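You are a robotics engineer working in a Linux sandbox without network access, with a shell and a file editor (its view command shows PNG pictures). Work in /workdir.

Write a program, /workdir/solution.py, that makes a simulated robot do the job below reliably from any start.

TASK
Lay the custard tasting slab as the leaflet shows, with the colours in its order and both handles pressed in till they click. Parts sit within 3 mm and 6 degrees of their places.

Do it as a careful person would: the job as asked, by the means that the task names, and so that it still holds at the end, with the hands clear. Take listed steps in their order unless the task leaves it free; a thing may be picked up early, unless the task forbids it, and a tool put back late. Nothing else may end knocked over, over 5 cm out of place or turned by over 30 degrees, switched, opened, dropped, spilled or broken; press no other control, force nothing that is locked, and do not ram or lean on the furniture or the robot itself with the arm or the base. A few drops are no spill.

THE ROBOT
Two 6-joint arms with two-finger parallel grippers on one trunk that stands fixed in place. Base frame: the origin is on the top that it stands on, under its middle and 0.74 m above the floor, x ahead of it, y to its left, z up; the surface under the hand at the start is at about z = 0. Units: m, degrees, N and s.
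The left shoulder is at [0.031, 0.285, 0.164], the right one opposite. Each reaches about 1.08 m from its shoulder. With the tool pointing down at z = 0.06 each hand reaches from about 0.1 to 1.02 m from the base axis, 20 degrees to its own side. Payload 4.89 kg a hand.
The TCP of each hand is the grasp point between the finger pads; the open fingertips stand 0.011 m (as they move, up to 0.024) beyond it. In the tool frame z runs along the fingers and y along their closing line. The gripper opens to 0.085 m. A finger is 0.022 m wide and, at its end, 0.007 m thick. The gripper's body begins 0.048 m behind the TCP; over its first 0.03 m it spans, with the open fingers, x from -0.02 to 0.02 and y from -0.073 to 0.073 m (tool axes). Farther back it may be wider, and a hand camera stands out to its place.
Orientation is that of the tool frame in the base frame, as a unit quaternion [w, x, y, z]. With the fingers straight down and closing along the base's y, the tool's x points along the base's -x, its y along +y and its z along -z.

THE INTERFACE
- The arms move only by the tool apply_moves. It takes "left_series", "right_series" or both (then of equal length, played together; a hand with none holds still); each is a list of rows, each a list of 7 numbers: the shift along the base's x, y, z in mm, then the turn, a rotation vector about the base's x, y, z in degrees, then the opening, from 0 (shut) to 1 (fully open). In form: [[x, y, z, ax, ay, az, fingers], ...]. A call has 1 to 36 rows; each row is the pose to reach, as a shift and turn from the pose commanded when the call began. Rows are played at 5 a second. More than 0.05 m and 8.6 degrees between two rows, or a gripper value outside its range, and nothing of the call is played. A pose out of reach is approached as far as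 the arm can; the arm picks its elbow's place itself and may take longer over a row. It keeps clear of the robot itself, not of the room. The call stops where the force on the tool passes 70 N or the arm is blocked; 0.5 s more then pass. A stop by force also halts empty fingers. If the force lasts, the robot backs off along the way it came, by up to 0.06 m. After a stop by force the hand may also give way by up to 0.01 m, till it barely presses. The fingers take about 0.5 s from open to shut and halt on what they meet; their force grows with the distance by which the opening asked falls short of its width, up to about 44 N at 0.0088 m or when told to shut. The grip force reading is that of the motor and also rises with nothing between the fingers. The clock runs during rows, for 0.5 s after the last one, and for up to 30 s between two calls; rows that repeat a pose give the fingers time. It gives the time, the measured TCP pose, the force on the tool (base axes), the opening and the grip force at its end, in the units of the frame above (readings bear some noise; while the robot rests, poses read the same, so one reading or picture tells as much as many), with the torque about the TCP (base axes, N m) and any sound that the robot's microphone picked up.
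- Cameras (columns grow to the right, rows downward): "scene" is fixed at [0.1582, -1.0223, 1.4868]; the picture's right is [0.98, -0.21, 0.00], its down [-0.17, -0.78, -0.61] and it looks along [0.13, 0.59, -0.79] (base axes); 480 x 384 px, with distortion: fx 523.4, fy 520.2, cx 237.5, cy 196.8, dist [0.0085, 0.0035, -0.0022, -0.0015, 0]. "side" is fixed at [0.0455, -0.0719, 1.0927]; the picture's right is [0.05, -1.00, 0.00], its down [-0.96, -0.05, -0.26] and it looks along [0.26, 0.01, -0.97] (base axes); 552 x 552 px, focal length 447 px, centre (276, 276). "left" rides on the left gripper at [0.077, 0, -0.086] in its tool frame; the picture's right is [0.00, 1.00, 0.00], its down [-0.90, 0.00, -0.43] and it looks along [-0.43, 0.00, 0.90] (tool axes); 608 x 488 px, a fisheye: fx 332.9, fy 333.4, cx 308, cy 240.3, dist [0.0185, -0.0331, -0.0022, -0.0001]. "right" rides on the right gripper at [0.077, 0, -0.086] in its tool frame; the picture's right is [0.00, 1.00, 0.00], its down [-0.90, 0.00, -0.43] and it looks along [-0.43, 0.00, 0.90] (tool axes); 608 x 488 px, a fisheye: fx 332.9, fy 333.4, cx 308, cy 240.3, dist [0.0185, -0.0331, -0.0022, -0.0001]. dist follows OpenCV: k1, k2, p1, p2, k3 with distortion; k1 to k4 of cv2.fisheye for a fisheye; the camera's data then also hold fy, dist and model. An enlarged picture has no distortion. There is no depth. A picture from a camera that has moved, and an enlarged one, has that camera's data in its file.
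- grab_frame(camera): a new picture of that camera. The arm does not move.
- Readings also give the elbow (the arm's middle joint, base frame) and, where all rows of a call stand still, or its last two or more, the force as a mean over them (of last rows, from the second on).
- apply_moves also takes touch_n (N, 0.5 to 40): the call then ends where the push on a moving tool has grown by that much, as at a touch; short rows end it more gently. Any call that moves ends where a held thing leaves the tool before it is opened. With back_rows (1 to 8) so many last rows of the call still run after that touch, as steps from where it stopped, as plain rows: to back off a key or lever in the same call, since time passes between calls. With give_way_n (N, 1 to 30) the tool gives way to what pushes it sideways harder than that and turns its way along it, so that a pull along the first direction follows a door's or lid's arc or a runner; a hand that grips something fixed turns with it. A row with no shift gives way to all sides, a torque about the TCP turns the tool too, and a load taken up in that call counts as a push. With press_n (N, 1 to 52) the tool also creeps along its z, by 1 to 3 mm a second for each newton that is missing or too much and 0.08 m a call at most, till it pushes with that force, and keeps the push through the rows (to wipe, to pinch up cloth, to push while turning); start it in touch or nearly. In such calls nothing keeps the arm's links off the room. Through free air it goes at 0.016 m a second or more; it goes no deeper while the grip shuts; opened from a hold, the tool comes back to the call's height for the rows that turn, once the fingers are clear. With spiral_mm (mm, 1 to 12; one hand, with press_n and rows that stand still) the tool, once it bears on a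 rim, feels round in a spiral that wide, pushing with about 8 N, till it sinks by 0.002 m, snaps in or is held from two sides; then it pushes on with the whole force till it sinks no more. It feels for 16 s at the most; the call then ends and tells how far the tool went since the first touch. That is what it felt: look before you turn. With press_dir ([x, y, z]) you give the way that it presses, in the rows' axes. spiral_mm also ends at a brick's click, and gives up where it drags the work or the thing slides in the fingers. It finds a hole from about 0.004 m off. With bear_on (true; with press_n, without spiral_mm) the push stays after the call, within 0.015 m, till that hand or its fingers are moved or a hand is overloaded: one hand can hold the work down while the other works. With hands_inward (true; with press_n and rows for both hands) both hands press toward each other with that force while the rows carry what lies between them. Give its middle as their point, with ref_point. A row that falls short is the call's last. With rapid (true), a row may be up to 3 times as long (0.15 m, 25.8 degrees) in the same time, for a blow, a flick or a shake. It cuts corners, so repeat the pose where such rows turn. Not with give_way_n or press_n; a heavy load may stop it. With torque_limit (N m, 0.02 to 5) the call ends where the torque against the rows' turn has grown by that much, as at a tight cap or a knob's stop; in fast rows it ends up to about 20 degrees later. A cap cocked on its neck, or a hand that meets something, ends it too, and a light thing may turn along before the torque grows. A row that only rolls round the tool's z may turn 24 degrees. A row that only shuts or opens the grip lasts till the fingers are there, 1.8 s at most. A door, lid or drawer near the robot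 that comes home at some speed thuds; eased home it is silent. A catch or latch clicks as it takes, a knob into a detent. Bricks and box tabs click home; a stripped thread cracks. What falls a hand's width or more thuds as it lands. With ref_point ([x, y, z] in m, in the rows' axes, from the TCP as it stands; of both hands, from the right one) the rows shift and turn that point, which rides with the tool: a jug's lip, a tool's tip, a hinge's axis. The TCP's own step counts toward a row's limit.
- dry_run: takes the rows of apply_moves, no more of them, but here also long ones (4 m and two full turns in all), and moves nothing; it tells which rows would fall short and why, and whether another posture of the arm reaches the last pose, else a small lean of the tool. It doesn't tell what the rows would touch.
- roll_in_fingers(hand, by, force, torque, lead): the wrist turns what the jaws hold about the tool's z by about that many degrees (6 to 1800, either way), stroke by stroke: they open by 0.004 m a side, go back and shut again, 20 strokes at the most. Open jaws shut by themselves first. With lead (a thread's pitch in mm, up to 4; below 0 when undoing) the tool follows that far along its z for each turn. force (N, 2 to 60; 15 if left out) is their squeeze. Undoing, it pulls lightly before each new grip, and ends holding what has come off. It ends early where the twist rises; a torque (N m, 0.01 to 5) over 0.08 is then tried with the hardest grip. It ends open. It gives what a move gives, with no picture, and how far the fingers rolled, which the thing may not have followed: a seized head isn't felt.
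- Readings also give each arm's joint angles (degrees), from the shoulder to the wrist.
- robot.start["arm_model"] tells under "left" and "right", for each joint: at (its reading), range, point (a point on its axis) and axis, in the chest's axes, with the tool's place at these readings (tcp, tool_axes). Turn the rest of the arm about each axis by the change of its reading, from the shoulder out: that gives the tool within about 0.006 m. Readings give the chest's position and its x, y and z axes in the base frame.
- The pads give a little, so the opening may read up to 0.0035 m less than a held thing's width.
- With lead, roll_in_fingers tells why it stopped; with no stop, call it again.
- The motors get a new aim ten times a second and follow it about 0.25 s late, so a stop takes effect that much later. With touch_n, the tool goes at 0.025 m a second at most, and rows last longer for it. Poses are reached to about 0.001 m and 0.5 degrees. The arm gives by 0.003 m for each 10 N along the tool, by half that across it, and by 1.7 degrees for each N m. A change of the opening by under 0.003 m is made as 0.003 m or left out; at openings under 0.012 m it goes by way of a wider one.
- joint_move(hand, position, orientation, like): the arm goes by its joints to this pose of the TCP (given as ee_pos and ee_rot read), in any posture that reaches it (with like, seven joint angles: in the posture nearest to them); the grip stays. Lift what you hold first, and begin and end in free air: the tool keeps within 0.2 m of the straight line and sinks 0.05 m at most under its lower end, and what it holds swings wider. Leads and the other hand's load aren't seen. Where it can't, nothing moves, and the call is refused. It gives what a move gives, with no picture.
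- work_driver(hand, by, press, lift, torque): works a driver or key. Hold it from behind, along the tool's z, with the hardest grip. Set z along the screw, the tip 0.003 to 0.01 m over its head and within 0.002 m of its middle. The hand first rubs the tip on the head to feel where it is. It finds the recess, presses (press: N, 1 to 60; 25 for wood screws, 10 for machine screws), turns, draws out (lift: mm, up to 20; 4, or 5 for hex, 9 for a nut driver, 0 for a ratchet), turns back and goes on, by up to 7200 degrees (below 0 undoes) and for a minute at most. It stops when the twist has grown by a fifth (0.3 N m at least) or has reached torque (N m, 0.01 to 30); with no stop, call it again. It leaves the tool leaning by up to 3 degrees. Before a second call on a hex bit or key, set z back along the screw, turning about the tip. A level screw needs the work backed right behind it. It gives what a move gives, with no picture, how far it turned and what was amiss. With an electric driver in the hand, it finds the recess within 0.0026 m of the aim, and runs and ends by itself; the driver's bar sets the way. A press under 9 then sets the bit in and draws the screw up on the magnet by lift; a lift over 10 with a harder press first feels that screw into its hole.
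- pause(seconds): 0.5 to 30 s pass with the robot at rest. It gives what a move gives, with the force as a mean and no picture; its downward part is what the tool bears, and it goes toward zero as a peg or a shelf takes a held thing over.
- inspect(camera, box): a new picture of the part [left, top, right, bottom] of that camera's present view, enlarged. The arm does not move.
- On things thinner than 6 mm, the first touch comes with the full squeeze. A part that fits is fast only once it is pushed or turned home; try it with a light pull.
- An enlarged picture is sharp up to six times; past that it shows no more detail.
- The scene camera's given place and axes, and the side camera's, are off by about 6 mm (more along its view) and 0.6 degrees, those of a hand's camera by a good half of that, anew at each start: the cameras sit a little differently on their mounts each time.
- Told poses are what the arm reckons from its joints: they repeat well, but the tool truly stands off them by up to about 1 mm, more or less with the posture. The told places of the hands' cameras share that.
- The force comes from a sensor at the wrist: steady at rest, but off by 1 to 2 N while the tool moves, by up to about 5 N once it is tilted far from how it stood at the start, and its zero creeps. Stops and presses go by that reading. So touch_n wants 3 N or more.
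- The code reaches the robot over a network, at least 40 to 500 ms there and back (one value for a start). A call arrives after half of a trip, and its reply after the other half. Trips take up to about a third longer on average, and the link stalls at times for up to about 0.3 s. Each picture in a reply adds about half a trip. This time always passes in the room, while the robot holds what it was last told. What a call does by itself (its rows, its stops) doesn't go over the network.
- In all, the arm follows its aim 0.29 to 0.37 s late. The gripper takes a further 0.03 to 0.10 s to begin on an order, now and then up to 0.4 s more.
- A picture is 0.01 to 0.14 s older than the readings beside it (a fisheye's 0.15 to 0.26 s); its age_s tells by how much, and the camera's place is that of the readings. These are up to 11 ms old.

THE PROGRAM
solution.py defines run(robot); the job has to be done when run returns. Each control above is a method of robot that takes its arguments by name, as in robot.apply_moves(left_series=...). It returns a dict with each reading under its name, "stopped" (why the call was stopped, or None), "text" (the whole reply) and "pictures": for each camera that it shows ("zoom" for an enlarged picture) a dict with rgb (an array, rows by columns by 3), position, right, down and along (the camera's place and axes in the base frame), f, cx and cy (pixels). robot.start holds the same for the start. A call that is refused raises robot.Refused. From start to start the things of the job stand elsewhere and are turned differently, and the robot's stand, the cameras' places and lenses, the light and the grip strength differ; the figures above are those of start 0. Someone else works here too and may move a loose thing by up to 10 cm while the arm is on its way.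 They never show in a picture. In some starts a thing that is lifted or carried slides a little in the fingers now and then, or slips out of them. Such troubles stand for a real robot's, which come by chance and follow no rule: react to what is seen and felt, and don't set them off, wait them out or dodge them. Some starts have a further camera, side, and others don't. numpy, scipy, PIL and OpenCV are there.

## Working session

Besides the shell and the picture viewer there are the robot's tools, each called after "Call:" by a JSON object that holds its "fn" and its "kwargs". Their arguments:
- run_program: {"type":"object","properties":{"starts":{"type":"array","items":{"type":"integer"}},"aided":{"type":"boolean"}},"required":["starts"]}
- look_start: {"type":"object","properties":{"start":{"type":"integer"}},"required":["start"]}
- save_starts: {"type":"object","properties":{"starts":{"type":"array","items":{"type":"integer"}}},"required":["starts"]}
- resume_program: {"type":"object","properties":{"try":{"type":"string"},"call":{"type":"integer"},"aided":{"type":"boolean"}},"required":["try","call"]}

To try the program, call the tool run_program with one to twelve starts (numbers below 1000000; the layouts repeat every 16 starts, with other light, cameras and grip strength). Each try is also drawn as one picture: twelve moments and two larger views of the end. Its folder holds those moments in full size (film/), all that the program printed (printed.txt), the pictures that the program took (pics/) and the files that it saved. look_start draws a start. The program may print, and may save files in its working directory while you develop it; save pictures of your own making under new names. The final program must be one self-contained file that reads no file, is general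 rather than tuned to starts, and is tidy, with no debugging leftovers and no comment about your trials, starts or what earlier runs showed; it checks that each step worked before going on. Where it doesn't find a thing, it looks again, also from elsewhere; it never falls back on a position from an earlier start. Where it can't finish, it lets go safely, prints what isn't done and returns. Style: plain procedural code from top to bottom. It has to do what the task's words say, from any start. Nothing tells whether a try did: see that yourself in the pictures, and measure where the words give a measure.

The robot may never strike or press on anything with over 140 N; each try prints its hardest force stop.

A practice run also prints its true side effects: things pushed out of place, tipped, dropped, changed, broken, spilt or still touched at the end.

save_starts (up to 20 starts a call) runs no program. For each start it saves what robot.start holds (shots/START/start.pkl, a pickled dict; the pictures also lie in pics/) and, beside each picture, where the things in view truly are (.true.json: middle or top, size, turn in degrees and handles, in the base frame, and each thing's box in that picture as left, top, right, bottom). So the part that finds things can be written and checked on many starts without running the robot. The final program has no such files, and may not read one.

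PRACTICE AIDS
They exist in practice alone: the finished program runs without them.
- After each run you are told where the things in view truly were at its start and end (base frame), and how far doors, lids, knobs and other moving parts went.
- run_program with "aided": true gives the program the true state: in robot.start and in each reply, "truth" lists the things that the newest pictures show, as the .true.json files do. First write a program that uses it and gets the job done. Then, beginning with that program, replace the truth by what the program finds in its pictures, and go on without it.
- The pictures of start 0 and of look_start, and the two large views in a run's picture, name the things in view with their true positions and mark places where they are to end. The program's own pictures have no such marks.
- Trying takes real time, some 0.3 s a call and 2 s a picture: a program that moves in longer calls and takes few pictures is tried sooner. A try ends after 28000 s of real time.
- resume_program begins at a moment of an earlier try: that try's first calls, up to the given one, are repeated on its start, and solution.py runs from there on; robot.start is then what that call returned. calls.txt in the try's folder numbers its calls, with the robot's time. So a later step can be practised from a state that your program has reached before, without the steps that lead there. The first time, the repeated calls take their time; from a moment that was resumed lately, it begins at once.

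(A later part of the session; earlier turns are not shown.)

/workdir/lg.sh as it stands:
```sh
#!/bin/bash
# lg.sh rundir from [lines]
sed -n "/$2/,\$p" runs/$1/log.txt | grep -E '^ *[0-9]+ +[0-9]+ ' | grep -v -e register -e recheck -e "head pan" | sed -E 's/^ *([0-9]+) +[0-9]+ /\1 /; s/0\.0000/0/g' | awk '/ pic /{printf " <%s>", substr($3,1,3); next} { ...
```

Call:
{"fn": "run_program", "kwargs": {"starts": [114,123,124,125,126,127,128,129,130,131,132,133]}}

```text
start 114: the program ran to its end; ended at 1429 s after 729 calls; force stops 0; side effects: none; picture: runs/021_start114/film.png
truly, at the start (base frame, m): marble slab middle [0.37, 0.055, 0.011], turned -90.0 degrees; yellow custard pot middle [0.253, 0.384, 0.027], turned -90.0 degrees; yellow flavour tag middle [0.293, -0.17, 0.027], turned -90.0 degrees; brown custard pot middle [0.362, 0.375, 0.027], turned -40.0 degrees; brown flavour tag middle [0.233, -0.17, 0.027], turned -90.0 degrees; pink custard pot middle [0.253, 0.472, 0.027], turned -90.0 degrees; pink flavour tag middle [0.293, -0.235, 0.027], turned -90.0 degrees; green custard pot middle [0.34, 0.472, 0.027], turned -90.0 degrees; green flavour tag middle [0.233, -0.235, 0.027], turned -90.0 degrees; glass lid middle [0.416, 0.472, 0.024], turned -90.0 degrees; glass lid middle [0.518, 0.5, 0.024], turned -22.0 degrees; glass lid middle [0.451, 0.303, 0.024], turned 16.0 degrees; glass lid middle [0.496, 0.384, 0.024], turned -90.0 degrees; tasting spoon middle [0.452, -0.18, 0.024], turned -90.0 degrees; tasting spoon middle [0.452, -0.233, 0.024], turned -90.0 degrees; tasting spoon middle [0.452, -0.286, 0.024], turned -90.0 degrees
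truly, at the end (base frame, m): marble slab middle [0.37, 0.055, 0.011], turned -90.0 degrees; yellow custard pot middle [0.364, 0.159, 0.032], turned -127.0 degrees; yellow flavour tag middle [0.305, 0.159, 0.031], turned -89.0 degrees; brown custard pot middle [0.366, 0.089, 0.032], turned -133.0 degrees; brown flavour tag middle [0.305, 0.09, 0.031], turned -89.0 degrees; pink custard pot middle [0.366, 0.019, 0.032], turned -153.0 degrees; pink flavour tag middle [0.306, 0.019, 0.031], turned -89.0 degrees; green custard pot middle [0.366, -0.051, 0.032], turned 178.0 degrees; green flavour tag middle [0.307, -0.051, 0.031], turned -90.0 degrees; glass lid middle [0.367, 0.02, 0.059], turned 175.0 degrees; glass lid middle [0.367, -0.051, 0.059], turned -86.0 degrees; glass lid middle [0.365, 0.159, 0.059], turned -26.0 degrees; glass lid middle [0.366, 0.09, 0.059], turned -136.0 degrees; tasting spoon middle [0.426, 0.17, 0.061], turned -85.0 degrees; tasting spoon middle [0.427, 0.114, 0.061], turned -91.0 degrees; tasting spoon middle [0.427, -0.003, 0.061], turned -90.0 degrees
handle at 162 mm: the handle slipped out
handle at 162 mm: the handle slipped out
brown pot at -35 mm: the brown pot slipped out
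solution.py:317: RuntimeWarning: divide by zero encountered in divide
  near, far = (arm.boxes[:, :3] - margin - a) / (b - a), (arm.boxes[:, 3:6] + margin - a) / (b - a)
spoon at 58 mm: the spoon has shifted in the hand
The slab is laid.

start 123: the program ran to its end; ended at 1256 s after 647 calls; force stops 0; side effects: none; picture: runs/021_start123/film.png
truly, at the start (base frame, m): marble slab middle [0.42, 0.012, 0.011], turned -90.0 degrees; yellow custard pot middle [0.253, 0.334, 0.027], turned -90.0 degrees; yellow flavour tag middle [0.283, -0.229, 0.027], turned -88.0 degrees; brown custard pot middle [0.44, 0.322, 0.027], turned -2.0 degrees; brown flavour tag middle [0.223, -0.231, 0.027], turned -88.0 degrees; pink custard pot middle [0.253, 0.422, 0.027], turned -90.0 degrees; pink flavour tag middle [0.285, -0.294, 0.027], turned -88.0 degrees; green custard pot middle [0.325, 0.331, 0.027], turned -173.0 degrees; green flavour tag middle [0.225, -0.296, 0.027], turned -88.0 degrees; glass lid middle [0.416, 0.422, 0.024], turned -90.0 degrees; glass lid middle [0.527, 0.363, 0.024], turned 104.0 degrees; glass lid middle [0.394, 0.244, 0.024], turned 166.0 degrees; glass lid middle [0.537, 0.273, 0.022], turned -86.0 degrees; tasting spoon middle [0.442, -0.233, 0.024], turned -88.0 degrees; tasting spoon middle [0.444, -0.286, 0.024], turned -88.0 degrees; tasting spoon middle [0.446, -0.339, 0.024], turned -88.0 degrees
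truly, at the end (base frame, m): marble slab middle [0.42, 0.012, 0.011], turned -90.0 degrees; yellow custard pot middle [0.416, 0.118, 0.032], turned 162.0 degrees; yellow flavour tag middle [0.356, 0.117, 0.031], turned -90.0 degrees; brown custard pot middle [0.417, 0.047, 0.032], turned 42.0 degrees; brown flavour tag middle [0.356, 0.048, 0.031], turned -90.0 degrees; pink custard pot middle [0.416, -0.022, 0.032], turned 140.0 degrees; pink flavour tag middle [0.356, -0.022, 0.031], turned 90.0 degrees; green custard pot middle [0.416, -0.092, 0.032], turned 47.0 degrees; green flavour tag middle [0.356, -0.092, 0.031], turned -90.0 degrees; glass lid middle [0.416, -0.093, 0.059], turned -87.0 degrees; glass lid middle [0.417, -0.022, 0.059], turned 124.0 degrees; glass lid middle [0.417, 0.117, 0.059], turned -158.0 degrees; glass lid middle [0.416, 0.048, 0.059], turned -56.0 degrees; tasting spoon middle [0.478, 0.127, 0.061], turned -90.0 degrees; tasting spoon middle [0.478, 0.07, 0.061], turned -89.0 degrees; tasting spoon middle [0.477, -0.045, 0.061], turned -87.0 degrees
solution.py:317: RuntimeWarning: divide by zero encountered in divide
  near, far = (arm.boxes[:, :3] - margin - a) / (b - a), (arm.boxes[:, 3:6] + margin - a) / (b - a)
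green tag at 105 mm: the green tag is not where it was
spoon at 58 mm: the spoon has shifted in the hand
The slab is laid.

start 124: the program ran to its end; ended at 1245 s after 696 calls; force stops 0; side effects: none; picture: runs/021_start124/film.png
truly, at the start (base frame, m): marble slab middle [0.396, 0.066, 0.011], turned -89.0 degrees; yellow custard pot middle [0.253, 0.384, 0.027], turned -90.0 degrees; yellow flavour tag middle [0.293, -0.17, 0.027], turned -90.0 degrees; brown custard pot middle [0.391, 0.394, 0.027], turned 148.0 degrees; brown flavour tag middle [0.233, -0.17, 0.027], turned -90.0 degrees; pink custard pot middle [0.253, 0.472, 0.027], turned -90.0 degrees; pink flavour tag middle [0.293, -0.235, 0.027], turned -90.0 degrees; green custard pot middle [0.34, 0.472, 0.027], turned -90.0 degrees; green flavour tag middle [0.233, -0.235, 0.027], turned -90.0 degrees; glass lid middle [0.416, 0.472, 0.024], turned -90.0 degrees; glass lid middle [0.511, 0.473, 0.024], turned -3.0 degrees; glass lid middle [0.433, 0.303, 0.024], turned 3.0 degrees; glass lid middle [0.496, 0.384, 0.024], turned -90.0 degrees; tasting spoon middle [0.452, -0.18, 0.024], turned -90.0 degrees; tasting spoon middle [0.452, -0.233, 0.024], turned -90.0 degrees; tasting spoon middle [0.452, -0.286, 0.024], turned -90.0 degrees
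truly, at the end (base frame, m): marble slab middle [0.396, 0.066, 0.011], turned -89.0 degrees; yellow custard pot middle [0.391, 0.171, 0.032], turned 145.0 degrees; yellow flavour tag middle [0.33, 0.17, 0.031], turned -89.0 degrees; brown custard pot middle [0.392, 0.101, 0.032], turned 82.0 degrees; brown flavour tag middle [0.331, 0.1, 0.031], turned -88.0 degrees; pink custard pot middle [0.393, 0.031, 0.032], turned 103.0 degrees; pink flavour tag middle [0.333, 0.029, 0.031], turned -89.0 degrees; green custard pot middle [0.394, -0.039, 0.032], turned -163.0 degrees; green flavour tag middle [0.334, -0.04, 0.031], turned -89.0 degrees; glass lid middle [0.393, 0.031, 0.059], turned -114.0 degrees; glass lid middle [0.395, -0.039, 0.059], turned -28.0 degrees; glass lid middle [0.391, 0.171, 0.059], turned 1.0 degrees; glass lid middle [0.393, 0.101, 0.059], turned -95.0 degrees; tasting spoon middle [0.452, 0.182, 0.061], turned -91.0 degrees; tasting spoon middle [0.453, 0.126, 0.061], turned -89.0 degrees; tasting spoon middle [0.455, 0.008, 0.061], turned -88.0 degrees
spoon at 58 mm: the spoon has shifted in the hand
spoon at 58 mm: the spoon has shifted in the hand
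spoon at 115 mm: the spoon has shifted in the hand
spoon at 115 mm: the spoon has shifted in the hand
The slab is laid.

start 125: the program ran to its end; ended at 1289 s after 724 calls; force stops 0; side effects: none; picture: runs/021_start125/film.png
truly, at the start (base frame, m): marble slab middle [0.378, 0.02, 0.011], turned -90.0 degrees; yellow custard pot middle [0.253, 0.334, 0.027], turned -90.0 degrees; yellow flavour tag middle [0.274, -0.217, 0.027], turned -87.0 degrees; brown custard pot middle [0.34, 0.334, 0.027], turned -90.0 degrees; brown flavour tag middle [0.214, -0.219, 0.027], turned -87.0 degrees; pink custard pot middle [0.253, 0.422, 0.027], turned -90.0 degrees; pink flavour tag middle [0.277, -0.282, 0.027], turned -87.0 degrees; green custard pot middle [0.421, 0.258, 0.027], turned 72.0 degrees; green flavour tag middle [0.217, -0.284, 0.027], turned -87.0 degrees; glass lid middle [0.242, 0.18, 0.015], turned -6.0 degrees; glass lid middle [0.496, 0.398, 0.024], turned -22.0 degrees; glass lid middle [0.416, 0.334, 0.024], turned -90.0 degrees; glass lid middle [0.337, 0.447, 0.024], turned 49.0 degrees; tasting spoon middle [0.434, -0.22, 0.024], turned -87.0 degrees; tasting spoon middle [0.436, -0.272, 0.024], turned -87.0 degrees; tasting spoon middle [0.439, -0.325, 0.024], turned -87.0 degrees
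truly, at the end (base frame, m): marble slab middle [0.378, 0.02, 0.011], turned -90.0 degrees; yellow custard pot middle [0.374, 0.125, 0.032], turned -158.0 degrees; yellow flavour tag middle [0.314, 0.126, 0.031], turned -91.0 degrees; brown custard pot middle [0.374, 0.055, 0.032], turned 179.0 degrees; brown flavour tag middle [0.314, 0.056, 0.031], turned -90.0 degrees; pink custard pot middle [0.374, -0.015, 0.032], turned -175.0 degrees; pink flavour tag middle [0.314, -0.015, 0.031], turned -90.0 degrees; green custard pot middle [0.374, -0.085, 0.032], turned -33.0 degrees; green flavour tag middle [0.314, -0.086, 0.031], turned -91.0 degrees; glass lid middle [0.373, 0.055, 0.059], turned -73.0 degrees; glass lid middle [0.374, -0.016, 0.059], turned -109.0 degrees; glass lid middle [0.373, 0.124, 0.059], turned 168.0 degrees; glass lid middle [0.374, -0.086, 0.059], turned -96.0 degrees; tasting spoon middle [0.436, 0.134, 0.061], turned -90.0 degrees; tasting spoon middle [0.435, 0.078, 0.061], turned -92.0 degrees; tasting spoon middle [0.435, -0.038, 0.061], turned -90.0 degrees
lid at 105 mm: the lid slipped out
pink tag at 35 mm: the pink tag slipped out
spoon at -58 mm: the spoon has shifted in the hand
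spoon at 58 mm: the spoon has shifted in the hand
The slab is laid.

start 126: the program ran to its end; ended at 1548 s after 741 calls; force stops 0; side effects: none; picture: runs/021_start126/film.png
truly, at the start (base frame, m): marble slab middle [0.392, 0.06, 0.011], turned 96.0 degrees; yellow custard pot middle [0.253, 0.384, 0.027], turned -90.0 degrees; yellow flavour tag middle [0.275, -0.217, 0.027], turned -84.0 degrees; brown custard pot middle [0.376, 0.32, 0.027], turned 74.0 degrees; brown flavour tag middle [0.215, -0.223, 0.027], turned -84.0 degrees; pink custard pot middle [0.253, 0.472, 0.027], turned -90.0 degrees; pink flavour tag middle [0.281, -0.282, 0.027], turned -84.0 degrees; green custard pot middle [0.34, 0.472, 0.027], turned -90.0 degrees; green flavour tag middle [0.222, -0.288, 0.027], turned -84.0 degrees; glass lid middle [0.416, 0.472, 0.024], turned -90.0 degrees; glass lid middle [0.496, 0.472, 0.024], turned -90.0 degrees; glass lid middle [0.463, 0.301, 0.024], turned -60.0 degrees; glass lid middle [0.496, 0.384, 0.024], turned -90.0 degrees; tasting spoon middle [0.435, -0.212, 0.024], turned -84.0 degrees; tasting spoon middle [0.44, -0.264, 0.024], turned -84.0 degrees; tasting spoon middle [0.445, -0.317, 0.024], turned -84.0 degrees
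truly, at the end (base frame, m): marble slab middle [0.392, 0.06, 0.011], turned 96.0 degrees; yellow custard pot middle [0.406, -0.044, 0.032], turned -49.0 degrees; yellow flavour tag middle [0.466, -0.038, 0.031], turned -85.0 degrees; brown custard pot middle [0.4, 0.026, 0.032], turned 114.0 degrees; brown flavour tag middle [0.459, 0.032, 0.031], turned -84.0 degrees; pink custard pot middle [0.393, 0.096, 0.032], turned -58.0 degrees; pink flavour tag middle [0.453, 0.101, 0.031], turned 95.0 degrees; green custard pot middle [0.386, 0.165, 0.032], turned -83.0 degrees; green flavour tag middle [0.445, 0.171, 0.031], turned -85.0 degrees; glass lid middle [0.393, 0.096, 0.059], turned -99.0 degrees; glass lid middle [0.387, 0.166, 0.059], turned -96.0 degrees; glass lid middle [0.406, -0.044, 0.059], turned -46.0 degrees; glass lid middle [0.4, 0.025, 0.059], turned -70.0 degrees; tasting spoon middle [0.346, -0.06, 0.061], turned 96.0 degrees; tasting spoon middle [0.34, -0.004, 0.061], turned 96.0 degrees; tasting spoon middle [0.329, 0.112, 0.061], turned 92.0 degrees
The slab is laid.

start 127: the program ran to its end; ended at 1321 s after 697 calls; force stops 0; side effects: none; picture: runs/021_start127/film.png
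truly, at the start (base frame, m): marble slab middle [0.334, 0.073, 0.011], turned -92.0 degrees; yellow custard pot middle [0.253, 0.384, 0.027], turned -90.0 degrees; yellow flavour tag middle [0.293, -0.17, 0.027], turned -90.0 degrees; brown custard pot middle [0.34, 0.384, 0.027], turned -90.0 degrees; brown flavour tag middle [0.233, -0.17, 0.027], turned -90.0 degrees; pink custard pot middle [0.253, 0.472, 0.027], turned -90.0 degrees; pink flavour tag middle [0.293, -0.235, 0.027], turned -90.0 degrees; green custard pot middle [0.325, 0.476, 0.027], turned 171.0 degrees; green flavour tag middle [0.233, -0.235, 0.027], turned -90.0 degrees; glass lid middle [0.416, 0.472, 0.024], turned -90.0 degrees; glass lid middle [0.523, 0.482, 0.024], turned -152.0 degrees; glass lid middle [0.416, 0.384, 0.024], turned -90.0 degrees; glass lid middle [0.49, 0.309, 0.024], turned -4.0 degrees; tasting spoon middle [0.452, -0.18, 0.024], turned -90.0 degrees; tasting spoon middle [0.452, -0.233, 0.024], turned -90.0 degrees; tasting spoon middle [0.452, -0.286, 0.024], turned -90.0 degrees
truly, at the end (base frame, m): marble slab middle [0.334, 0.073, 0.011], turned -92.0 degrees; yellow custard pot middle [0.333, 0.179, 0.032], turned -24.0 degrees; yellow flavour tag middle [0.273, 0.181, 0.031], turned -92.0 degrees; brown custard pot middle [0.331, 0.109, 0.032], turned -53.0 degrees; brown flavour tag middle [0.271, 0.111, 0.031], turned -91.0 degrees; pink custard pot middle [0.329, 0.039, 0.032], turned -55.0 degrees; pink flavour tag middle [0.269, 0.041, 0.031], turned -91.0 degrees; green custard pot middle [0.326, -0.031, 0.032], turned 7.0 degrees; green flavour tag middle [0.266, -0.029, 0.031], turned -92.0 degrees; glass lid middle [0.329, 0.039, 0.059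], turned -143.0 degrees; glass lid middle [0.327, -0.032, 0.059], turned -173.0 degrees; glass lid middle [0.331, 0.109, 0.059], turned -94.0 degrees; glass lid middle [0.334, 0.179, 0.059], turned 2.0 degrees; tasting spoon middle [0.395, 0.186, 0.061], turned -90.0 degrees; tasting spoon middle [0.393, 0.13, 0.061], turned -92.0 degrees; tasting spoon middle [0.39, 0.013, 0.061], turned -91.0 degrees
pink tag at 35 mm: the pink tag is not where it was
green tag at 105 mm: the green tag is not where it was
shaker at 0 mm: the shaker slipped out
The slab is laid.

start 128: the program ran to its end; ended at 1129 s after 629 calls; force stops 0; side effects: none; picture: runs/021_start128/film.png
truly, at the start (base frame, m): marble slab middle [0.334, 0.055, 0.011], turned -91.0 degrees; yellow custard pot middle [0.253, 0.384, 0.027], turned -90.0 degrees; yellow flavour tag middle [0.288, -0.184, 0.027], turned -92.0 degrees; brown custard pot middle [0.38, 0.389, 0.027], turned -30.0 degrees; brown flavour tag middle [0.229, -0.182, 0.027], turned -92.0 degrees; pink custard pot middle [0.253, 0.472, 0.027], turned -90.0 degrees; pink flavour tag middle [0.286, -0.249, 0.027], turned -92.0 degrees; green custard pot middle [0.34, 0.472, 0.027], turned -90.0 degrees; green flavour tag middle [0.226, -0.246, 0.027], turned -92.0 degrees; glass lid middle [0.416, 0.472, 0.024], turned -90.0 degrees; glass lid middle [0.52, 0.464, 0.024], turned 21.0 degrees; glass lid middle [0.381, 0.296, 0.024], turned 97.0 degrees; glass lid middle [0.526, 0.368, 0.024], turned -172.0 degrees; tasting spoon middle [0.447, -0.201, 0.024], turned -92.0 degrees; tasting spoon middle [0.445, -0.254, 0.024], turned -92.0 degrees; tasting spoon middle [0.443, -0.307, 0.024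], turned -92.0 degrees
truly, at the end (base frame, m): marble slab middle [0.334, 0.055, 0.011], turned -91.0 degrees; yellow custard pot middle [0.333, 0.16, 0.032], turned -164.0 degrees; yellow flavour tag middle [0.273, 0.161, 0.031], turned -91.0 degrees; brown custard pot middle [0.331, 0.09, 0.032], turned -137.0 degrees; brown flavour tag middle [0.271, 0.092, 0.031], turned -91.0 degrees; pink custard pot middle [0.328, 0.02, 0.032], turned 146.0 degrees; pink flavour tag middle [0.269, 0.021, 0.031], turned -91.0 degrees; green custard pot middle [0.328, -0.049, 0.032], turned 146.0 degrees; green flavour tag middle [0.268, -0.049, 0.031], turned -91.0 degrees; glass lid middle [0.329, 0.02, 0.059], turned 145.0 degrees; glass lid middle [0.327, -0.049, 0.059], turned -89.0 degrees; glass lid middle [0.333, 0.16, 0.059], turned 19.0 degrees; glass lid middle [0.331, 0.09, 0.059], turned 82.0 degrees; tasting spoon middle [0.395, 0.169, 0.061], turned -93.0 degrees; tasting spoon middle [0.393, 0.111, 0.061], turned -93.0 degrees; tasting spoon middle [0.39, -0.005, 0.061], turned -92.0 degrees
spoon at -58 mm: the spoon has shifted in the hand
The slab is laid.

start 129: the program ran to its end; ended at 1312 s after 676 calls; force stops 0; side effects: none; picture: runs/021_start129/film.png
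truly, at the start (base frame, m): marble slab middle [0.361, 0.062, 0.011], turned -89.0 degrees; yellow custard pot middle [0.253, 0.384, 0.027], turned -90.0 degrees; yellow flavour tag middle [0.293, -0.17, 0.027], turned -90.0 degrees; brown custard pot middle [0.34, 0.384, 0.027], turned -90.0 degrees; brown flavour tag middle [0.233, -0.17, 0.027], turned -90.0 degrees; pink custard pot middle [0.253, 0.472, 0.027], turned -90.0 degrees; pink flavour tag middle [0.293, -0.235, 0.027], turned -90.0 degrees; green custard pot middle [0.34, 0.472, 0.027], turned -90.0 degrees; green flavour tag middle [0.233, -0.235, 0.027], turned -90.0 degrees; glass lid middle [0.416, 0.472, 0.024], turned -90.0 degrees; glass lid middle [0.496, 0.472, 0.024], turned -90.0 degrees; glass lid middle [0.416, 0.384, 0.024], turned -90.0 degrees; glass lid middle [0.534, 0.338, 0.023], turned -101.0 degrees; tasting spoon middle [0.452, -0.18, 0.024], turned -90.0 degrees; tasting spoon middle [0.452, -0.233, 0.024], turned -90.0 degrees; tasting spoon middle [0.452, -0.286, 0.024], turned -90.0 degrees
truly, at the end (base frame, m): marble slab middle [0.361, 0.062, 0.011], turned -89.0 degrees; yellow custard pot middle [0.356, 0.166, 0.032], turned -130.0 degrees; yellow flavour tag middle [0.295, 0.166, 0.031], turned -88.0 degrees; brown custard pot middle [0.356, 0.096, 0.032], turned -153.0 degrees; brown flavour tag middle [0.297, 0.096, 0.031], turned -89.0 degrees; pink custard pot middle [0.358, 0.026, 0.032], turned -160.0 degrees; pink flavour tag middle [0.298, 0.025, 0.031], turned -89.0 degrees; green custard pot middle [0.359, -0.043, 0.032], turned -166.0 degrees; green flavour tag middle [0.299, -0.045, 0.031], turned -89.0 degrees; glass lid middle [0.359, 0.026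, 0.059], turned -162.0 degrees; glass lid middle [0.359, -0.044, 0.059], turned -159.0 degrees; glass lid middle [0.355, 0.167, 0.059], turned -142.0 degrees; glass lid middle [0.357, 0.096, 0.059], turned -56.0 degrees; tasting spoon middle [0.416, 0.178, 0.061], turned -90.0 degrees; tasting spoon middle [0.417, 0.121, 0.061], turned -87.0 degrees; tasting spoon middle [0.42, 0.005, 0.061], turned -90.0 degrees
handle at 162 mm: the handle has shifted in the hand
handle at 162 mm: the handle has shifted in the hand
spoon at -58 mm: the spoon has shifted in the hand
spoon at 115 mm: the spoon has shifted in the hand
The slab is laid.

start 130: the program ran to its end; ended at 1179 s after 674 calls; force stops 0; side effects: none; picture: runs/021_start130/film.png
truly, at the start (base frame, m): marble slab middle [0.37, 0.055, 0.011], turned -90.0 degrees; yellow custard pot middle [0.253, 0.384, 0.027], turned -90.0 degrees; yellow flavour tag middle [0.293, -0.17, 0.027], turned -90.0 degrees; brown custard pot middle [0.362, 0.375, 0.027], turned -40.0 degrees; brown flavour tag middle [0.233, -0.17, 0.027], turned -90.0 degrees; pink custard pot middle [0.253, 0.472, 0.027], turned -90.0 degrees; pink flavour tag middle [0.293, -0.235, 0.027], turned -90.0 degrees; green custard pot middle [0.34, 0.472, 0.027], turned -90.0 degrees; green flavour tag middle [0.233, -0.235, 0.027], turned -90.0 degrees; glass lid middle [0.416, 0.472, 0.024], turned -90.0 degrees; glass lid middle [0.518, 0.5, 0.024], turned -22.0 degrees; glass lid middle [0.451, 0.303, 0.024], turned 16.0 degrees; glass lid middle [0.496, 0.384, 0.024], turned -90.0 degrees; tasting spoon middle [0.452, -0.18, 0.024], turned -90.0 degrees; tasting spoon middle [0.452, -0.233, 0.024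], turned -90.0 degrees; tasting spoon middle [0.452, -0.286, 0.024], turned -90.0 degrees
truly, at the end (base frame, m): marble slab middle [0.37, 0.055, 0.011], turned -90.0 degrees; yellow custard pot middle [0.364, 0.16, 0.032], turned -23.0 degrees; yellow flavour tag middle [0.305, 0.159, 0.031], turned -90.0 degrees; brown custard pot middle [0.365, 0.09, 0.032], turned -59.0 degrees; brown flavour tag middle [0.305, 0.09, 0.031], turned -90.0 degrees; pink custard pot middle [0.366, 0.019, 0.032], turned -41.0 degrees; pink flavour tag middle [0.306, 0.019, 0.031], turned -90.0 degrees; green custard pot middle [0.366, -0.05, 0.032], turned 170.0 degrees; green flavour tag middle [0.307, -0.051, 0.031], turned -90.0 degrees; glass lid middle [0.366, 0.02, 0.059], turned 163.0 degrees; glass lid middle [0.367, -0.051, 0.059], turned -107.0 degrees; glass lid middle [0.365, 0.16, 0.059], turned -46.0 degrees; glass lid middle [0.365, 0.089, 0.059], turned -167.0 degrees; tasting spoon middle [0.426, 0.17, 0.061], turned -90.0 degrees; tasting spoon middle [0.426, 0.114, 0.061], turned -90.0 degrees; tasting spoon middle [0.428, -0.003, 0.061], turned -89.0 degrees
brown pot at -35 mm: the brown pot is not where it was
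The slab is laid.

start 131: the program ran to its end; ended at 1526 s after 730 calls; force stops 0; side effects: none; picture: runs/021_start131/film.png
truly, at the start (base frame, m): marble slab middle [0.403, 0.058, 0.011], turned -90.0 degrees; yellow custard pot middle [0.253, 0.384, 0.027], turned -90.0 degrees; yellow flavour tag middle [0.293, -0.17, 0.027], turned -90.0 degrees; brown custard pot middle [0.392, 0.384, 0.027], turned 33.0 degrees; brown flavour tag middle [0.233, -0.17, 0.027], turned -90.0 degrees; pink custard pot middle [0.253, 0.472, 0.027], turned -90.0 degrees; pink flavour tag middle [0.293, -0.235, 0.027], turned -90.0 degrees; green custard pot middle [0.34, 0.472, 0.027], turned -90.0 degrees; green flavour tag middle [0.233, -0.235, 0.027], turned -90.0 degrees; glass lid middle [0.416, 0.472, 0.024], turned -90.0 degrees; glass lid middle [0.507, 0.505, 0.024], turned 162.0 degrees; glass lid middle [0.382, 0.298, 0.024], turned 1.0 degrees; glass lid middle [0.496, 0.384, 0.024], turned -90.0 degrees; tasting spoon middle [0.453, -0.18, 0.024], turned -90.0 degrees; tasting spoon middle [0.453, -0.233, 0.024], turned -90.0 degrees; tasting spoon middle [0.453, -0.286, 0.024], turned -90.0 degrees
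truly, at the end (base frame, m): marble slab middle [0.403, 0.058, 0.011], turned -90.0 degrees; yellow custard pot middle [0.398, 0.164, 0.032], turned -174.0 degrees; yellow flavour tag middle [0.339, 0.163, 0.031], turned -89.0 degrees; brown custard pot middle [0.399, 0.094, 0.032], turned -72.0 degrees; brown flavour tag middle [0.339, 0.094, 0.031], turned -90.0 degrees; pink custard pot middle [0.398, 0.023, 0.032], turned 169.0 degrees; pink flavour tag middle [0.339, 0.024, 0.031], turned -90.0 degrees; green custard pot middle [0.399, -0.047, 0.032], turned 150.0 degrees; green flavour tag middle [0.339, -0.047, 0.031], turned -90.0 degrees; glass lid middle [0.399, 0.022, 0.059], turned 153.0 degrees; glass lid middle [0.399, -0.047, 0.059], turned 56.0 degrees; glass lid middle [0.399, 0.164, 0.059], turned -75.0 degrees; glass lid middle [0.399, 0.093, 0.059], turned 168.0 degrees; tasting spoon middle [0.46, 0.173, 0.061], turned -88.0 degrees; tasting spoon middle [0.461, 0.117, 0.061], turned -88.0 degrees; tasting spoon middle [0.461, 0.0, 0.061], turned -90.0 degrees
handle at 162 mm: the handle slipped out
lid at -35 mm: the lid slipped out
lid at -35 mm: the lid slipped out
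spoon at -115 mm: the spoon has shifted in the hand
spoon at 58 mm: the spoon has shifted in the hand
The slab is laid.

start 132: the program ran to its end; ended at 1236 s after 647 calls; force stops 0; side effects: none; picture: runs/021_start132/film.png
truly, at the start (base frame, m): marble slab middle [0.325, 0.076, 0.011], turned -95.0 degrees; yellow custard pot middle [0.22, 0.369, 0.027], turned 2.0 degrees; yellow flavour tag middle [0.239, -0.199, 0.027], turned -88.0 degrees; brown custard pot middle [0.29, 0.384, 0.027], turned -90.0 degrees; brown flavour tag middle [0.179, -0.201, 0.027], turned -88.0 degrees; pink custard pot middle [0.203, 0.472, 0.027], turned -90.0 degrees; pink flavour tag middle [0.241, -0.264, 0.027], turned -89.0 degrees; green custard pot middle [0.29, 0.472, 0.027], turned -90.0 degrees; green flavour tag middle [0.182, -0.266, 0.027], turned -88.0 degrees; glass lid middle [0.366, 0.472, 0.024], turned -90.0 degrees; glass lid middle [0.465, 0.482, 0.024], turned 75.0 degrees; glass lid middle [0.366, 0.384, 0.024], turned -90.0 degrees; glass lid middle [0.488, 0.391, 0.022], turned -44.0 degrees; tasting spoon middle [0.399, -0.203, 0.024], turned -88.0 degrees; tasting spoon middle [0.401, -0.256, 0.024], turned -88.0 degrees; tasting spoon middle [0.403, -0.309, 0.024], turned -88.0 degrees
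truly, at the end (base frame, m): marble slab middle [0.325, 0.076, 0.011], turned -95.0 degrees; yellow custard pot middle [0.33, 0.18, 0.032], turned 74.0 degrees; yellow flavour tag middle [0.271, 0.186, 0.031], turned -95.0 degrees; brown custard pot middle [0.324, 0.111, 0.032], turned 173.0 degrees; brown flavour tag middle [0.265, 0.117, 0.031], turned -95.0 degrees; pink custard pot middle [0.319, 0.04, 0.032], turned -47.0 degrees; pink flavour tag middle [0.259, 0.047, 0.031], turned -95.0 degrees; green custard pot middle [0.312, -0.029, 0.032], turned -60.0 degrees; green flavour tag middle [0.253, -0.024, 0.031], turned -95.0 degrees; glass lid middle [0.326, 0.11, 0.059], turned -159.0 degrees; glass lid middle [0.312, -0.029, 0.059], turned 15.0 degrees; glass lid middle [0.331, 0.18, 0.059], turned -146.0 degrees; glass lid middle [0.318, 0.04, 0.059], turned -70.0 degrees; tasting spoon middle [0.393, 0.186, 0.061], turned -96.0 degrees; tasting spoon middle [0.388, 0.128, 0.061], turned -95.0 degrees; tasting spoon middle [0.378, 0.014, 0.061], turned -96.0 degrees
The slab is laid.

start 133: the program ran to its end; ended at 1205 s after 615 calls; force stops 0; side effects: none; picture: runs/021_start133/film.png
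truly, at the start (base frame, m): marble slab middle [0.387, 0.058, 0.011], turned -89.0 degrees; yellow custard pot middle [0.253, 0.384, 0.027], turned -90.0 degrees; yellow flavour tag middle [0.279, -0.174, 0.027], turned -91.0 degrees; brown custard pot middle [0.34, 0.384, 0.027], turned -90.0 degrees; brown flavour tag middle [0.219, -0.173, 0.027], turned -91.0 degrees; pink custard pot middle [0.253, 0.472, 0.027], turned -90.0 degrees; pink flavour tag middle [0.277, -0.239, 0.027], turned -91.0 degrees; green custard pot middle [0.34, 0.472, 0.027], turned -90.0 degrees; green flavour tag middle [0.217, -0.238, 0.027], turned -91.0 degrees; glass lid middle [0.416, 0.472, 0.024], turned -90.0 degrees; glass lid middle [0.496, 0.472, 0.024], turned -90.0 degrees; glass lid middle [0.452, 0.293, 0.024], turned -172.0 degrees; glass lid middle [0.496, 0.384, 0.024], turned -90.0 degrees; tasting spoon middle [0.438, -0.188, 0.024], turned -91.0 degrees; tasting spoon middle [0.437, -0.241, 0.024], turned -91.0 degrees; tasting spoon middle [0.436, -0.294, 0.024], turned -91.0 degrees
truly, at the end (base frame, m): marble slab middle [0.387, 0.058, 0.011], turned -89.0 degrees; yellow custard pot middle [0.381, 0.164, 0.032], turned 175.0 degrees; yellow flavour tag middle [0.321, 0.161, 0.031], turned -89.0 degrees; brown custard pot middle [0.383, 0.093, 0.032], turned 158.0 degrees; brown flavour tag middle [0.323, 0.092, 0.031], turned -89.0 degrees; pink custard pot middle [0.384, 0.023, 0.032], turned 159.0 degrees; pink flavour tag middle [0.324, 0.022, 0.031], turned -88.0 degrees; green custard pot middle [0.385, -0.048, 0.032], turned 152.0 degrees; green flavour tag middle [0.326, -0.049, 0.031], turned -89.0 degrees; glass lid middle [0.384, 0.023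, 0.059], turned 150.0 degrees; glass lid middle [0.385, -0.049, 0.059], turned 151.0 degrees; glass lid middle [0.381, 0.163, 0.059], turned 102.0 degrees; glass lid middle [0.382, 0.093, 0.059], turned 180.0 degrees; tasting spoon middle [0.443, 0.175, 0.061], turned -89.0 degrees; tasting spoon middle [0.444, 0.118, 0.061], turned -88.0 degrees; tasting spoon middle [0.446, 0.002, 0.061], turned -87.0 degrees
The slab is laid.
```

```bash
cd /workdir && ls runs/021_start114 | grep -v -E '^[0-9]{3}_' ; ./lg.sh 021_start114 'JOB spoon at -115' 60 | cut -c1-220; grep -n 'verify spoon' runs/021_start114/log.txt | cut -c1-200; grep -n 'verify spoon' runs/021_start126/log.txt | cut -c1-200
```

```text
calls.txt
film
film.png
log.txt
pics
printed.txt
solution.py

1018 JOB spoon at -115 mm
1018 plan spoon [0.453 -0.179 0.0229] (right 3.9 [0 0 -0.0220] 0.0248 0.0001)
1033 pregrasp spoon 0.866 mm[0.1 0.7 -0.2] deg[0.2 -0.4 0.4] <061>
1038 at mm[-0.2 0.1 0.6] deg[0.1 0.1 0.2] (0.400 -0.500 0.500) False
1039 grip right spoon 0.0084 0.0088 (-0.200 -0.400 0.200)
1041 carry right None 3.3
1049 hold spoon 0.863 mm[1.9 0.4 -1.8] deg[-19.5 0.4 0.3] <062>
1056 grip left spoon 0.0087 0.0088 (0.500 0.800 -0.300)
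1060 carry left 0.392 None
1073 hold spoon 0.874 mm[2.2 0.5 -2.3] deg[-0.9 -1.2 -0.3] <063>
1075 hold spoon 0.867 mm[0.2 0.2 -0.8] deg[0.3 0.3 -0.1] <064>
1082 lower 4 mm[0.9 -0.1 1.1] deg[-0.2 0.5 -0.1] (1.1 0.300 1.0) True 0
1087 verify spoon (0.923 0.929 0.935 0.936 0.824 0.827 0.825) 0.0017 5.5 mm[-0.3 1.7 -1.1] deg[-0.5 -0.0 5.5] <065>
1109 verify spoon (0.907 0.913 0.930 0.897 0.846 0.872 0.879) 0.0006 1.4 mm[-0.6 0.2 -1.1] deg[0.0 -0.4 1.3] <066>
1109 JOB spoon at -58 mm
1109 plan spoon [0.453 -0.232 0.0229] (right 4.0 [0 0 -0.0220] 0.0248 0.0001)
1121 pregrasp spoon 0.813 mm[0.5 0.8 -0.2] deg[0.2 -0.4 0.4] <067>
1126 at mm[0.7 0.4 0.4] deg[0.1 0.1 0.0] (0.900 0.500 0.500) False
1128 grip right spoon 0.0084 0.0088 (0.900 0.200 0.300)
1130 carry right None 3.4
1143 hold spoon 0.861 mm[1.9 0.4 -1.6] deg[-20.0 0.4 0.4] <068>
1151 grip left spoon 0.0087 0.0088 (0.300 0.700 0.100)
1155 carry left 0.420 None
1167 hold spoon 0.829 mm[1.5 0.5 -3.0] deg[-0.8 -1.1 -0.2] <069>
1169 hold spoon 0.867 mm[0.5 0.2 -0.4] deg[-0.1 -0.9 -0.2] <070>
1176 lower 4 mm[0.4 0.5 1.4] deg[-0.2 -0.3 -0.0] (0.700 0 1.1) True 0
1182 verify spoon (0.946 0.940 0.935 0.954 0.848 0.836 0.817) 0.0021 3.7 mm[-0.3 2.1 -0.8] deg[-0.4 -0.0 3.7] <071>
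1190 grip left spoon 0.0087 0.0088 (0.200 0.200 0.400)
1196 verify spoon (0.942 0.953 0.952 0.942 0.845 0.831 0.817) 0.0018 0.549 mm[0.3 1.7 -0.8] deg[-0.4 -0.0 -0.4] <072>
1196 JOB spoon at 58 mm
1196 plan spoon [0.454 -0.285 0.0232] (right 4.0 [0 0 -0.0220] 0.0248 0.0001)
1208 pregrasp spoon 0.894 mm[-0.4 0.4 -0.2] deg[0.3 -0.2 -0.3] <073>
1213 at mm[0.2 0.6 -0.4] deg[-0.1 0.0 -0.2] (1.5 0 0.600) False
1214 grip right spoon 0.0080 0.0088 (1.2 -0.300 0.600)
1217 carry right None 3.5
1227 hold spoon 0.874 mm[1.8 0.5 -1.7] deg[-20.0 0.2 0.3] <074>
1227 MISHAP spoon at 58 mm the spoon has shifted in the hand
1227 carry right None 3.6
1231 hold spoon 0.902 mm[-0.1 -0.5 0.3] deg[-0.6 -0.1 -0.1] <075>
1239 grip left spoon 0.0087 0.0088 (-0.200 0.800 -0.700)
1243 carry left 0.510 None
1256 hold spoon 0.874 mm[2.1 0.2 -1.4] deg[-0.3 0.6 -0.2] <076>
1262 lower 4 mm[0.1 -0.5 13.8] deg[-0.0 0.2 0.2] (0.200 0.300 -0.600) True 0
1264 lower 7 mm[0.4 -0.4 -0.6] deg[-0.0 0.2 0.2] (0.100 -0.300 1.0) True 0
1270 verify spoon (0.975 0.974 0.974 0.972 0.838 0.835 0.810) 0.0010 3.6 mm[0.1 1.0 -0.9] deg[-0.2 0.0 3.6] <077>
1278 grip left spoon 0.0087 0.0088 (0.200 0.200 0)
1285 verify spoon (0.960 0.972 0.971 0.973 0.866 0.850 0.810) 0.0013 0.506 mm[-0.3 1.3 -0.9] deg[-0.3 -0.1 0.4] <078>
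1285 JOB spoon at 115 mm
1285 plan spoon [0.453 -0.338 0.0234] (right 4.1 [0 0 -0.0220] 0.0248 0.0001)
1297 pregrasp spoon 0.813 mm[0.5 0.6 -0.0] deg[0.3 0.3 0.2] <079>
1302 at mm[-1.0 -0.6 -0.0] deg[0.2 0.3 0.3] (0.600 -0.400 0.900) False
1304 grip right spoon 0.0084 0.0088 (0.800 -0.300 0.800)
1306 carry right None 3.4
1316 hold spoon 0.850 mm[1.6 0.1 -0.8] deg[-15.6 -0.6 -0.0] <080>
1324 grip left spoon 0.0084 0.0088 (0.100 0.600 -1.0)
1328 carry left 0.553 None
1340 hold spoon 0.901 mm[0.5 -0.1 -2.2] deg[0.4 -0.6 -0.1] <081>
1346 lower 4 mm[0.3 -0.2 0.4] deg[-0.1 0.2 -0.0] (0.200 0.300 0.400) True 0
1352 verify spoon (0.961 0.956 0.967 0.967 0.795 0.819 0.858) 0.0001 2.3 mm[0.1 -0.1 -0.8] deg[0.4 -0.0 2.3] <082>

340:1087 1116 verify spoon (0.923 0.929 0.935 0.936 0.824 0.827 0.825) 0.0017 5.5 mm[-0.3 1.7 -1.1] deg[-0.5 -0.0 5.5]
346:1109 1135 verify spoon (0.907 0.913 0.930 0.897 0.846 0.872 0.879) 0.0006 1.4 mm[-0.6 0.2 -1.1] deg[0.0 -0.4 1.3]
370:1182 1200 verify spoon (0.946 0.940 0.935 0.954 0.848 0.836 0.817) 0.0021 3.7 mm[-0.3 2.1 -0.8] deg[-0.4 -0.0 3.7]
375:1196 1213 verify spoon (0.942 0.953 0.952 0.942 0.845 0.831 0.817) 0.0018 0.549 mm[0.3 1.7 -0.8] deg[-0.4 -0.0 -0.4]
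400:1270 1280 verify spoon (0.975 0.974 0.974 0.972 0.838 0.835 0.810) 0.0010 3.6 mm[0.1 1.0 -0.9] deg[-0.2 0.0 3.6]
405:1285 1293 verify spoon (0.960 0.972 0.971 0.973 0.866 0.850 0.810) 0.0013 0.506 mm[-0.3 1.3 -0.9] deg[-0.3 -0.1 0.4]
425:1352 1351 verify spoon (0.961 0.956 0.967 0.967 0.795 0.819 0.858) 0.0001 2.3 mm[0.1 -0.1 -0.8] deg[0.4 -0.0 2.3]
436:1363 1360 verify spoon (0.916 0.916 0.903 0.920 0.903 0.853 0.861) 0.0004 4.8 mm[-0.3 0.2 -0.5] deg[0.3 -0.1 4.8]
437:1363 1361 verify spoon (0.935 0.932 0.930 0.956 0.886 0.914 0.892) 0.0004 0.482 mm[0.1 0.3 -0.2] deg[0.3 0.0 -0.3]
449:1403 1389 verify spoon (0.936 0.937 0.931 0.928 0.876 0.891 0.886) 0.0007 3.1 mm[-0.6 0.1 -1.1] deg[0.0 -0.4 3.0]
459:1415 1399 verify spoon (0.906 0.910 0.934 0.902 0.869 0.844 0.851) 0.0002 2.4 mm[-0.2 -0.1 -0.6] deg[-0.2 0.2 -2.4]
460:1415 1399 verify spoon (0.937 0.928 0.928 0.929 0.862 0.864 0.865) 0.0003 2.1 mm[0.2 0.2 -0.6] deg[0.0 0.0 2.1]
320:1231 1219 verify spoon (0.950 0.943 0.944 0.937 0.833 0.827 0.840) 0.0002 0.336 mm[0.2 -0.1 -0.8] deg[-0.2 -0.2 -0.1]
340:1313 1288 verify spoon (0.949 0.937 0.948 0.955 0.831 0.825 0.836) 0.0004 1.3 mm[0.2 -0.4 -0.9] deg[0.1 -0.1 1.3]
360:1387 1354 verify spoon (0.928 0.923 0.922 0.920 0.821 0.856 0.837) 0.0009 2.0 mm[0.2 -0.8 -0.2] deg[0.2 0.2 -2.0]
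381:1467 1421 verify spoon (0.925 0.925 0.924 0.914 0.858 0.831 0.854) 0.0012 8.7 mm[0.3 1.1 -0.8] deg[-0.2 0.0 8.7]
387:1491 1437 verify spoon (0.938 0.941 0.938 0.938 0.879 0.884 0.904) 0.0004 8.0 mm[0.4 -0.0 -0.6] deg[-0.0 0.1 8.0]
392:1510 1452 verify spoon (0.812 0.816 0.807 0.830 0.828 0.727 0.831) 0.0021 2.7 mm[0.3 2.1 -1.9] deg[0.4 -0.3 2.7]
402:1523 1462 verify spoon (0.904 0.910 0.919 0.896 0.866 0.877 0.899) 0.0008 4.2 mm[0.2 -0.8 -0.9] deg[0.2 0.1 -4.2]
403:1523 1462 verify spoon (0.938 0.938 0.938 0.942 0.865 0.854 0.868) 0.0005 2.6 mm[0.3 0.4 -0.7] deg[0.2 0.0 2.6]
414:1537 1474 verify spoon (0.922 0.921 0.936 0.937 0.739 0.774 0.783) 0.0004 2.0 mm[0.1 -0.4 -0.8] deg[0.1 -0.2 2.0]
415:1537 1474 verify spoon (0.940 0.921 0.929 0.946 0.769 0.805 0.870) 0.0004 1.7 mm[0.1 -0.4 -0.9] deg[-0.2 -0.2 1.7]
```

```bash
cd /workdir && cat src/c_models.py; cat src/a_head.py
```

```text
# ---------------------------------------------------------------- the shapes of the things, drawn in millimetres
# A part's frame has the axes that the slab has once the part is in place: x to the right, y to the back, z up.

UPRIGHT = np.eye(4)


def lathe(*profile, at=(0, 0), sides=32):
    a = np.arange(sides) * 2 * np.pi / sides
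    return np.vstack([np.c_[at[0] + r * np.cos(a), at[1] + r * np.sin(a), np.full(sides, z)] for r, z in profile])


def span(middle, size):
    return middle - size / 2, middle + size / 2


def surface(vertices):
    """Points all over a convex solid, and the normals there."""
    hull = ConvexHull(vertices)
    faces = vertices[hull.simplices]
    areas = np.linalg.norm(np.cross(faces[:, 1] - faces[:, 0], faces[:, 2] - faces[:, 0]), axis=1)
    chosen = rng.choice(len(faces), int(hull.area / MM ** 2), p=areas / areas.sum())
    return np.einsum('nk,nkd->nd', rng.dirichlet([1, 1, 1], len(chosen)), faces[chosen]), hull.equations[chosen, :3]


def thinned(points, spacing):
    return points[np.unique(np.round(points / spacing), axis=0, return_index=True)[1]]


def shape(name, solids, marks=(), rests=(UPRIGHT,)):
    """A union of convex solids, each with its colour; marks are level patches on them, rests the ways it can lie."""
    pieces = [(vertices * MM, colour) for vertices, colour in [*solids, *marks]]
    planes = [np.unique(ConvexHull(vertices).equations.round(7), axis=0) for vertices, _ in pieces[:len(solids)]]
    points, normals = zip(*(surface(vertices) for vertices, _ in pieces[:len(solids)]))
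    skin = thinned(np.vstack([vertices for vertices, _ in pieces] + list(points)), (12 if name in ('leaflet', 'post') else 3) * MM)
    colours = np.repeat([colour for _, colour in solids], [len(some) for some in points]).astype(object)
    points, normals = np.vstack(points), np.vstack(normals)
    for sides in planes:
        colours[((points + normals * MM / 2) @ sides[:, :3].T + sides[:, 3] < 0).all(1)] = None
    for vertices, colour in pieces[len(solids):]:
        sides = ConvexHull(vertices[:, :2]).equations
        colours[(np.abs(points[:, 2] - vertices[0, 2]) < MM / 2) & (points[:, :2] @ sides[:, :2].T + sides[:, 2] < 0).all(1)] = colour
    chosen = {colour: rng.choice(np.flatnonzero(colours == colour), 60 + int(np.sum(colours == colour) / 500))
              for colour in dict.fromkeys(c for _, c in pieces if c != 'fixture')}
    corners = np.vstack([vertices for vertices, _ in pieces])
    middle = (corners.min(0) + corners.max(0)) / 2
    return Record(name=name, kind=name.split()[-1], pieces=pieces, planes=np.vstack(planes), firsts=np.cumsum([0] + [len(p) for p in planes[:-1]]),
                  skin=skin, corners=thinned(corners[ConvexHull(corners).vertices], 3 * MM),
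                  middle=middle, radius=np.linalg.norm(corners - middle, axis=1).max(), rests=rests,
                  loose=name not in ('slab', 'board', 'leaflet', 'post'),
                  probes={colour: (points[some], normals[some]) for colour, some in chosen.items()})


def handle_shape():
    circle = lathe((4.5, 0), sides=12)
    rings = [np.c_[circle[:, 0], 28 + (12 + circle[:, 1]) * np.sin(a), -12 + (12 + circle[:, 1]) * np.cos(a)]
             for a in np.linspace(0, np.pi / 2, 5)]
    half = [np.vstack(pair) for pair in zip(rings, rings[1:])]
    half += [lathe(*profile, at=(0, 40), sides=12) for profile in
             (((4.5, -12), (4.5, -32)), ((6.6, -32), (6.6, -36)), ((3, -36), (3, -44.5), (1.5, -47.5)))]
    flip = np.array([1, -1, 1])
    solids = [np.vstack([rings[0], rings[0] * flip]), *half, *(v * flip for v in half)]
    return shape('handle', [(v, 'gold') for v in solids], rests=(turn(Y, 90), UPRIGHT))


def spoon_shape():
    bowl = lathe((1, -1.2), (1, -0.6), (0.8, 0.7), (0.5, 2), (0.15, 2.7), sides=24)[:, [0, 2, 1]] * (10.5, 1, 15.1) + (0, 0, 40.9)
    return shape('spoon', [(lathe((3.4, -54.5), (4.4, -53.5), (4.4, 4.9), (3, 7.3), sides=16), 'brown'),
                           (lathe((1.6, 7.3), (1.6, 27.5), sides=8), 'steel'), (bowl, 'steel')], rests=(turn(X, -90), UPRIGHT))


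SLAB_TOP, BOARD_TOP = 22, 9
POT_XS, POT_Y, SLOT_Y, BACK_Y = (-105, -35, 35, 105), -4, -64, 58
SPOON_XS, HANDLE_XS = (-115, -58, 58, 115), (-162, 162)
FLAVOURS = ('yellow', 'brown', 'pink', 'green')

SLAB = shape('slab', [(block(span(0, 356), span(0, 170), (-SLAB_TOP, 0)), 'marble')], [
    *((lathe((28, 0), at=(x, POT_Y)), 'dark') for x in POT_XS),
    *((block(span(x, 48.5), span(SLOT_Y, 7), [0]), 'dark') for x in POT_XS),
    *((lathe((6.5, 0), at=(x, BACK_Y)), 'dark') for x in SPOON_XS), (lathe((18.25, 0), at=(0, BACK_Y)), 'dark'),
    *((lathe((5, 0), at=(x, y)), 'dark') for x in HANDLE_XS for y in (-40, 40))])
HANDLE, SPOON = handle_shape(), spoon_shape()
POTS = {c: shape(c + ' pot', [(lathe((23.1, 0), (25.5, 1.9), (27, 35)), c), (lathe((27.3, 33.5), (28.05, 35), (28.05, 36)), c)],
                 [(lathe((24.5, 36)), 'custard')], (UPRIGHT, turn(X, 86), turn(X, 180))) for c in FLAVOURS}
TAGS = {c: shape(c + ' tag', [(block(span(0, 43.6), span(0, 3), (0.4, 35.6)), c)], rests=(UPRIGHT, turn(X, 90))) for c in FLAVOURS}
LID = shape('lid', [(lathe((8, 20), (8, 28.3), (6.2, 30)), 'gold'), (lathe((4.6, 13), (4.6, 20), sides=16), 'gold'),
                    (lathe((23.5, 0), (28, 7), (28, 8.4), (15, 13)), 'glass')], rests=(UPRIGHT, turn(X, 135)))
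SHAKER = shape('shaker', [(lathe((15.7, 0), (15.7, 48)), 'blue'), (lathe((16.3, 48), (16.3, 55.6), (12.5, 61.2)), 'steel')],
               rests=(UPRIGHT, turn(X, 90)))

PLANK = (block(span(0, 235), span(0, 320), (0, BOARD_TOP)), 'wood')
HOLDERS = list(itertools.product((40, 90), (-140, -60)))
BOARDS = {'left': shape('board', [PLANK]), 'right': shape('board', [
    PLANK, *((lathe((8.3, BOARD_TOP), (8.3, 21), at=at, sides=12), 'fixture') for at in HOLDERS),
    *((block(span(x, 36), span(y + side, 5), (BOARD_TOP, 17)), 'fixture')
      for x in (-90, -25) for y in (-135, -75) for side in (-4.5, 4.5)),
    *((block(span(x + side, 5), span(y, 8), (BOARD_TOP, 26)), 'fixture')
      for x in (-79.5, -26.5, 26.5, 79.5) for y in (42.5, 101) for side in (-7, 7))])}
SHEET = shift(z=5.5) @ turn(X, 60)
LEAFLET = shape('leaflet', [(apply(SHEET, block(span(0, 422), (0, 301), (-2, 0))), 'paper')])

POST = shape('post', [(lathe((76, 0), (76, 60), (62, 100), (62, 225), sides=20), 'dark')])
"""Lays the custard tasting slab. Lengths are in metres, angles in degrees, poses are 4 x 4 matrices."""
import functools
import itertools
from types import SimpleNamespace as Record

import cv2
import numpy as np
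from scipy.optimize import linear_sum_assignment
from scipy.spatial import ConvexHull, cKDTree
from scipy.spatial.distance import cdist
from scipy.spatial.transform import Rotation

MM = 0.001
HANDS = ('left', 'right')
OTHER = {'left': 'right', 'right': 'left'}
SIDE = {'left': 1, 'right': -1}
X, Y, Z = np.eye(3)
rng = np.random.default_rng(0)
state = Record()


class Mishap(Exception):
    """Something did not go as planned."""


# ---------------------------------------------------------------- poses

def pose(position=(0, 0, 0), axes=np.eye(3)):
    T = np.eye(4)
    T[:3, :3], T[:3, 3] = axes, position
    return T


def shift(x=0, y=0, z=0):
    return pose((x, y, z))


def turn(axis, degrees=1):
    return pose(axes=cv2.Rodrigues(np.radians(np.multiply(axis, float(degrees))))[0])


def inverse(T):
    return pose(-T[:3, 3] @ T[:3, :3], T[:3, :3].T)


def apply(T, points):
    return np.asarray(points) @ T[:3, :3].T + T[:3, 3]


def unit(v):
    return v / (np.linalg.norm(v, axis=-1, keepdims=True) + 1e-12)


def cross(a, b):
    return np.array([a[1] * b[2] - a[2] * b[1], a[2] * b[0] - a[0] * b[2], a[0] * b[1] - a[1] * b[0]])


def angle(a, b):
    return np.degrees(np.arccos(np.clip(unit(a) @ unit(b), -1, 1)))


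def difference(A, B):
    """The shift and the rotation vector that take pose A to pose B, in the outer frame."""
    return B[:3, 3] - A[:3, 3], Rotation.from_matrix(B[:3, :3] @ A[:3, :3].T).as_rotvec(degrees=True)


def displaced(T, offset, rotation=(0, 0, 0)):
    return pose(T[:3, 3] + offset, turn(rotation)[:3, :3] @ T[:3, :3])


def block(xs, ys, zs):
    return np.array(list(itertools.product(xs, ys, zs)), float)
```

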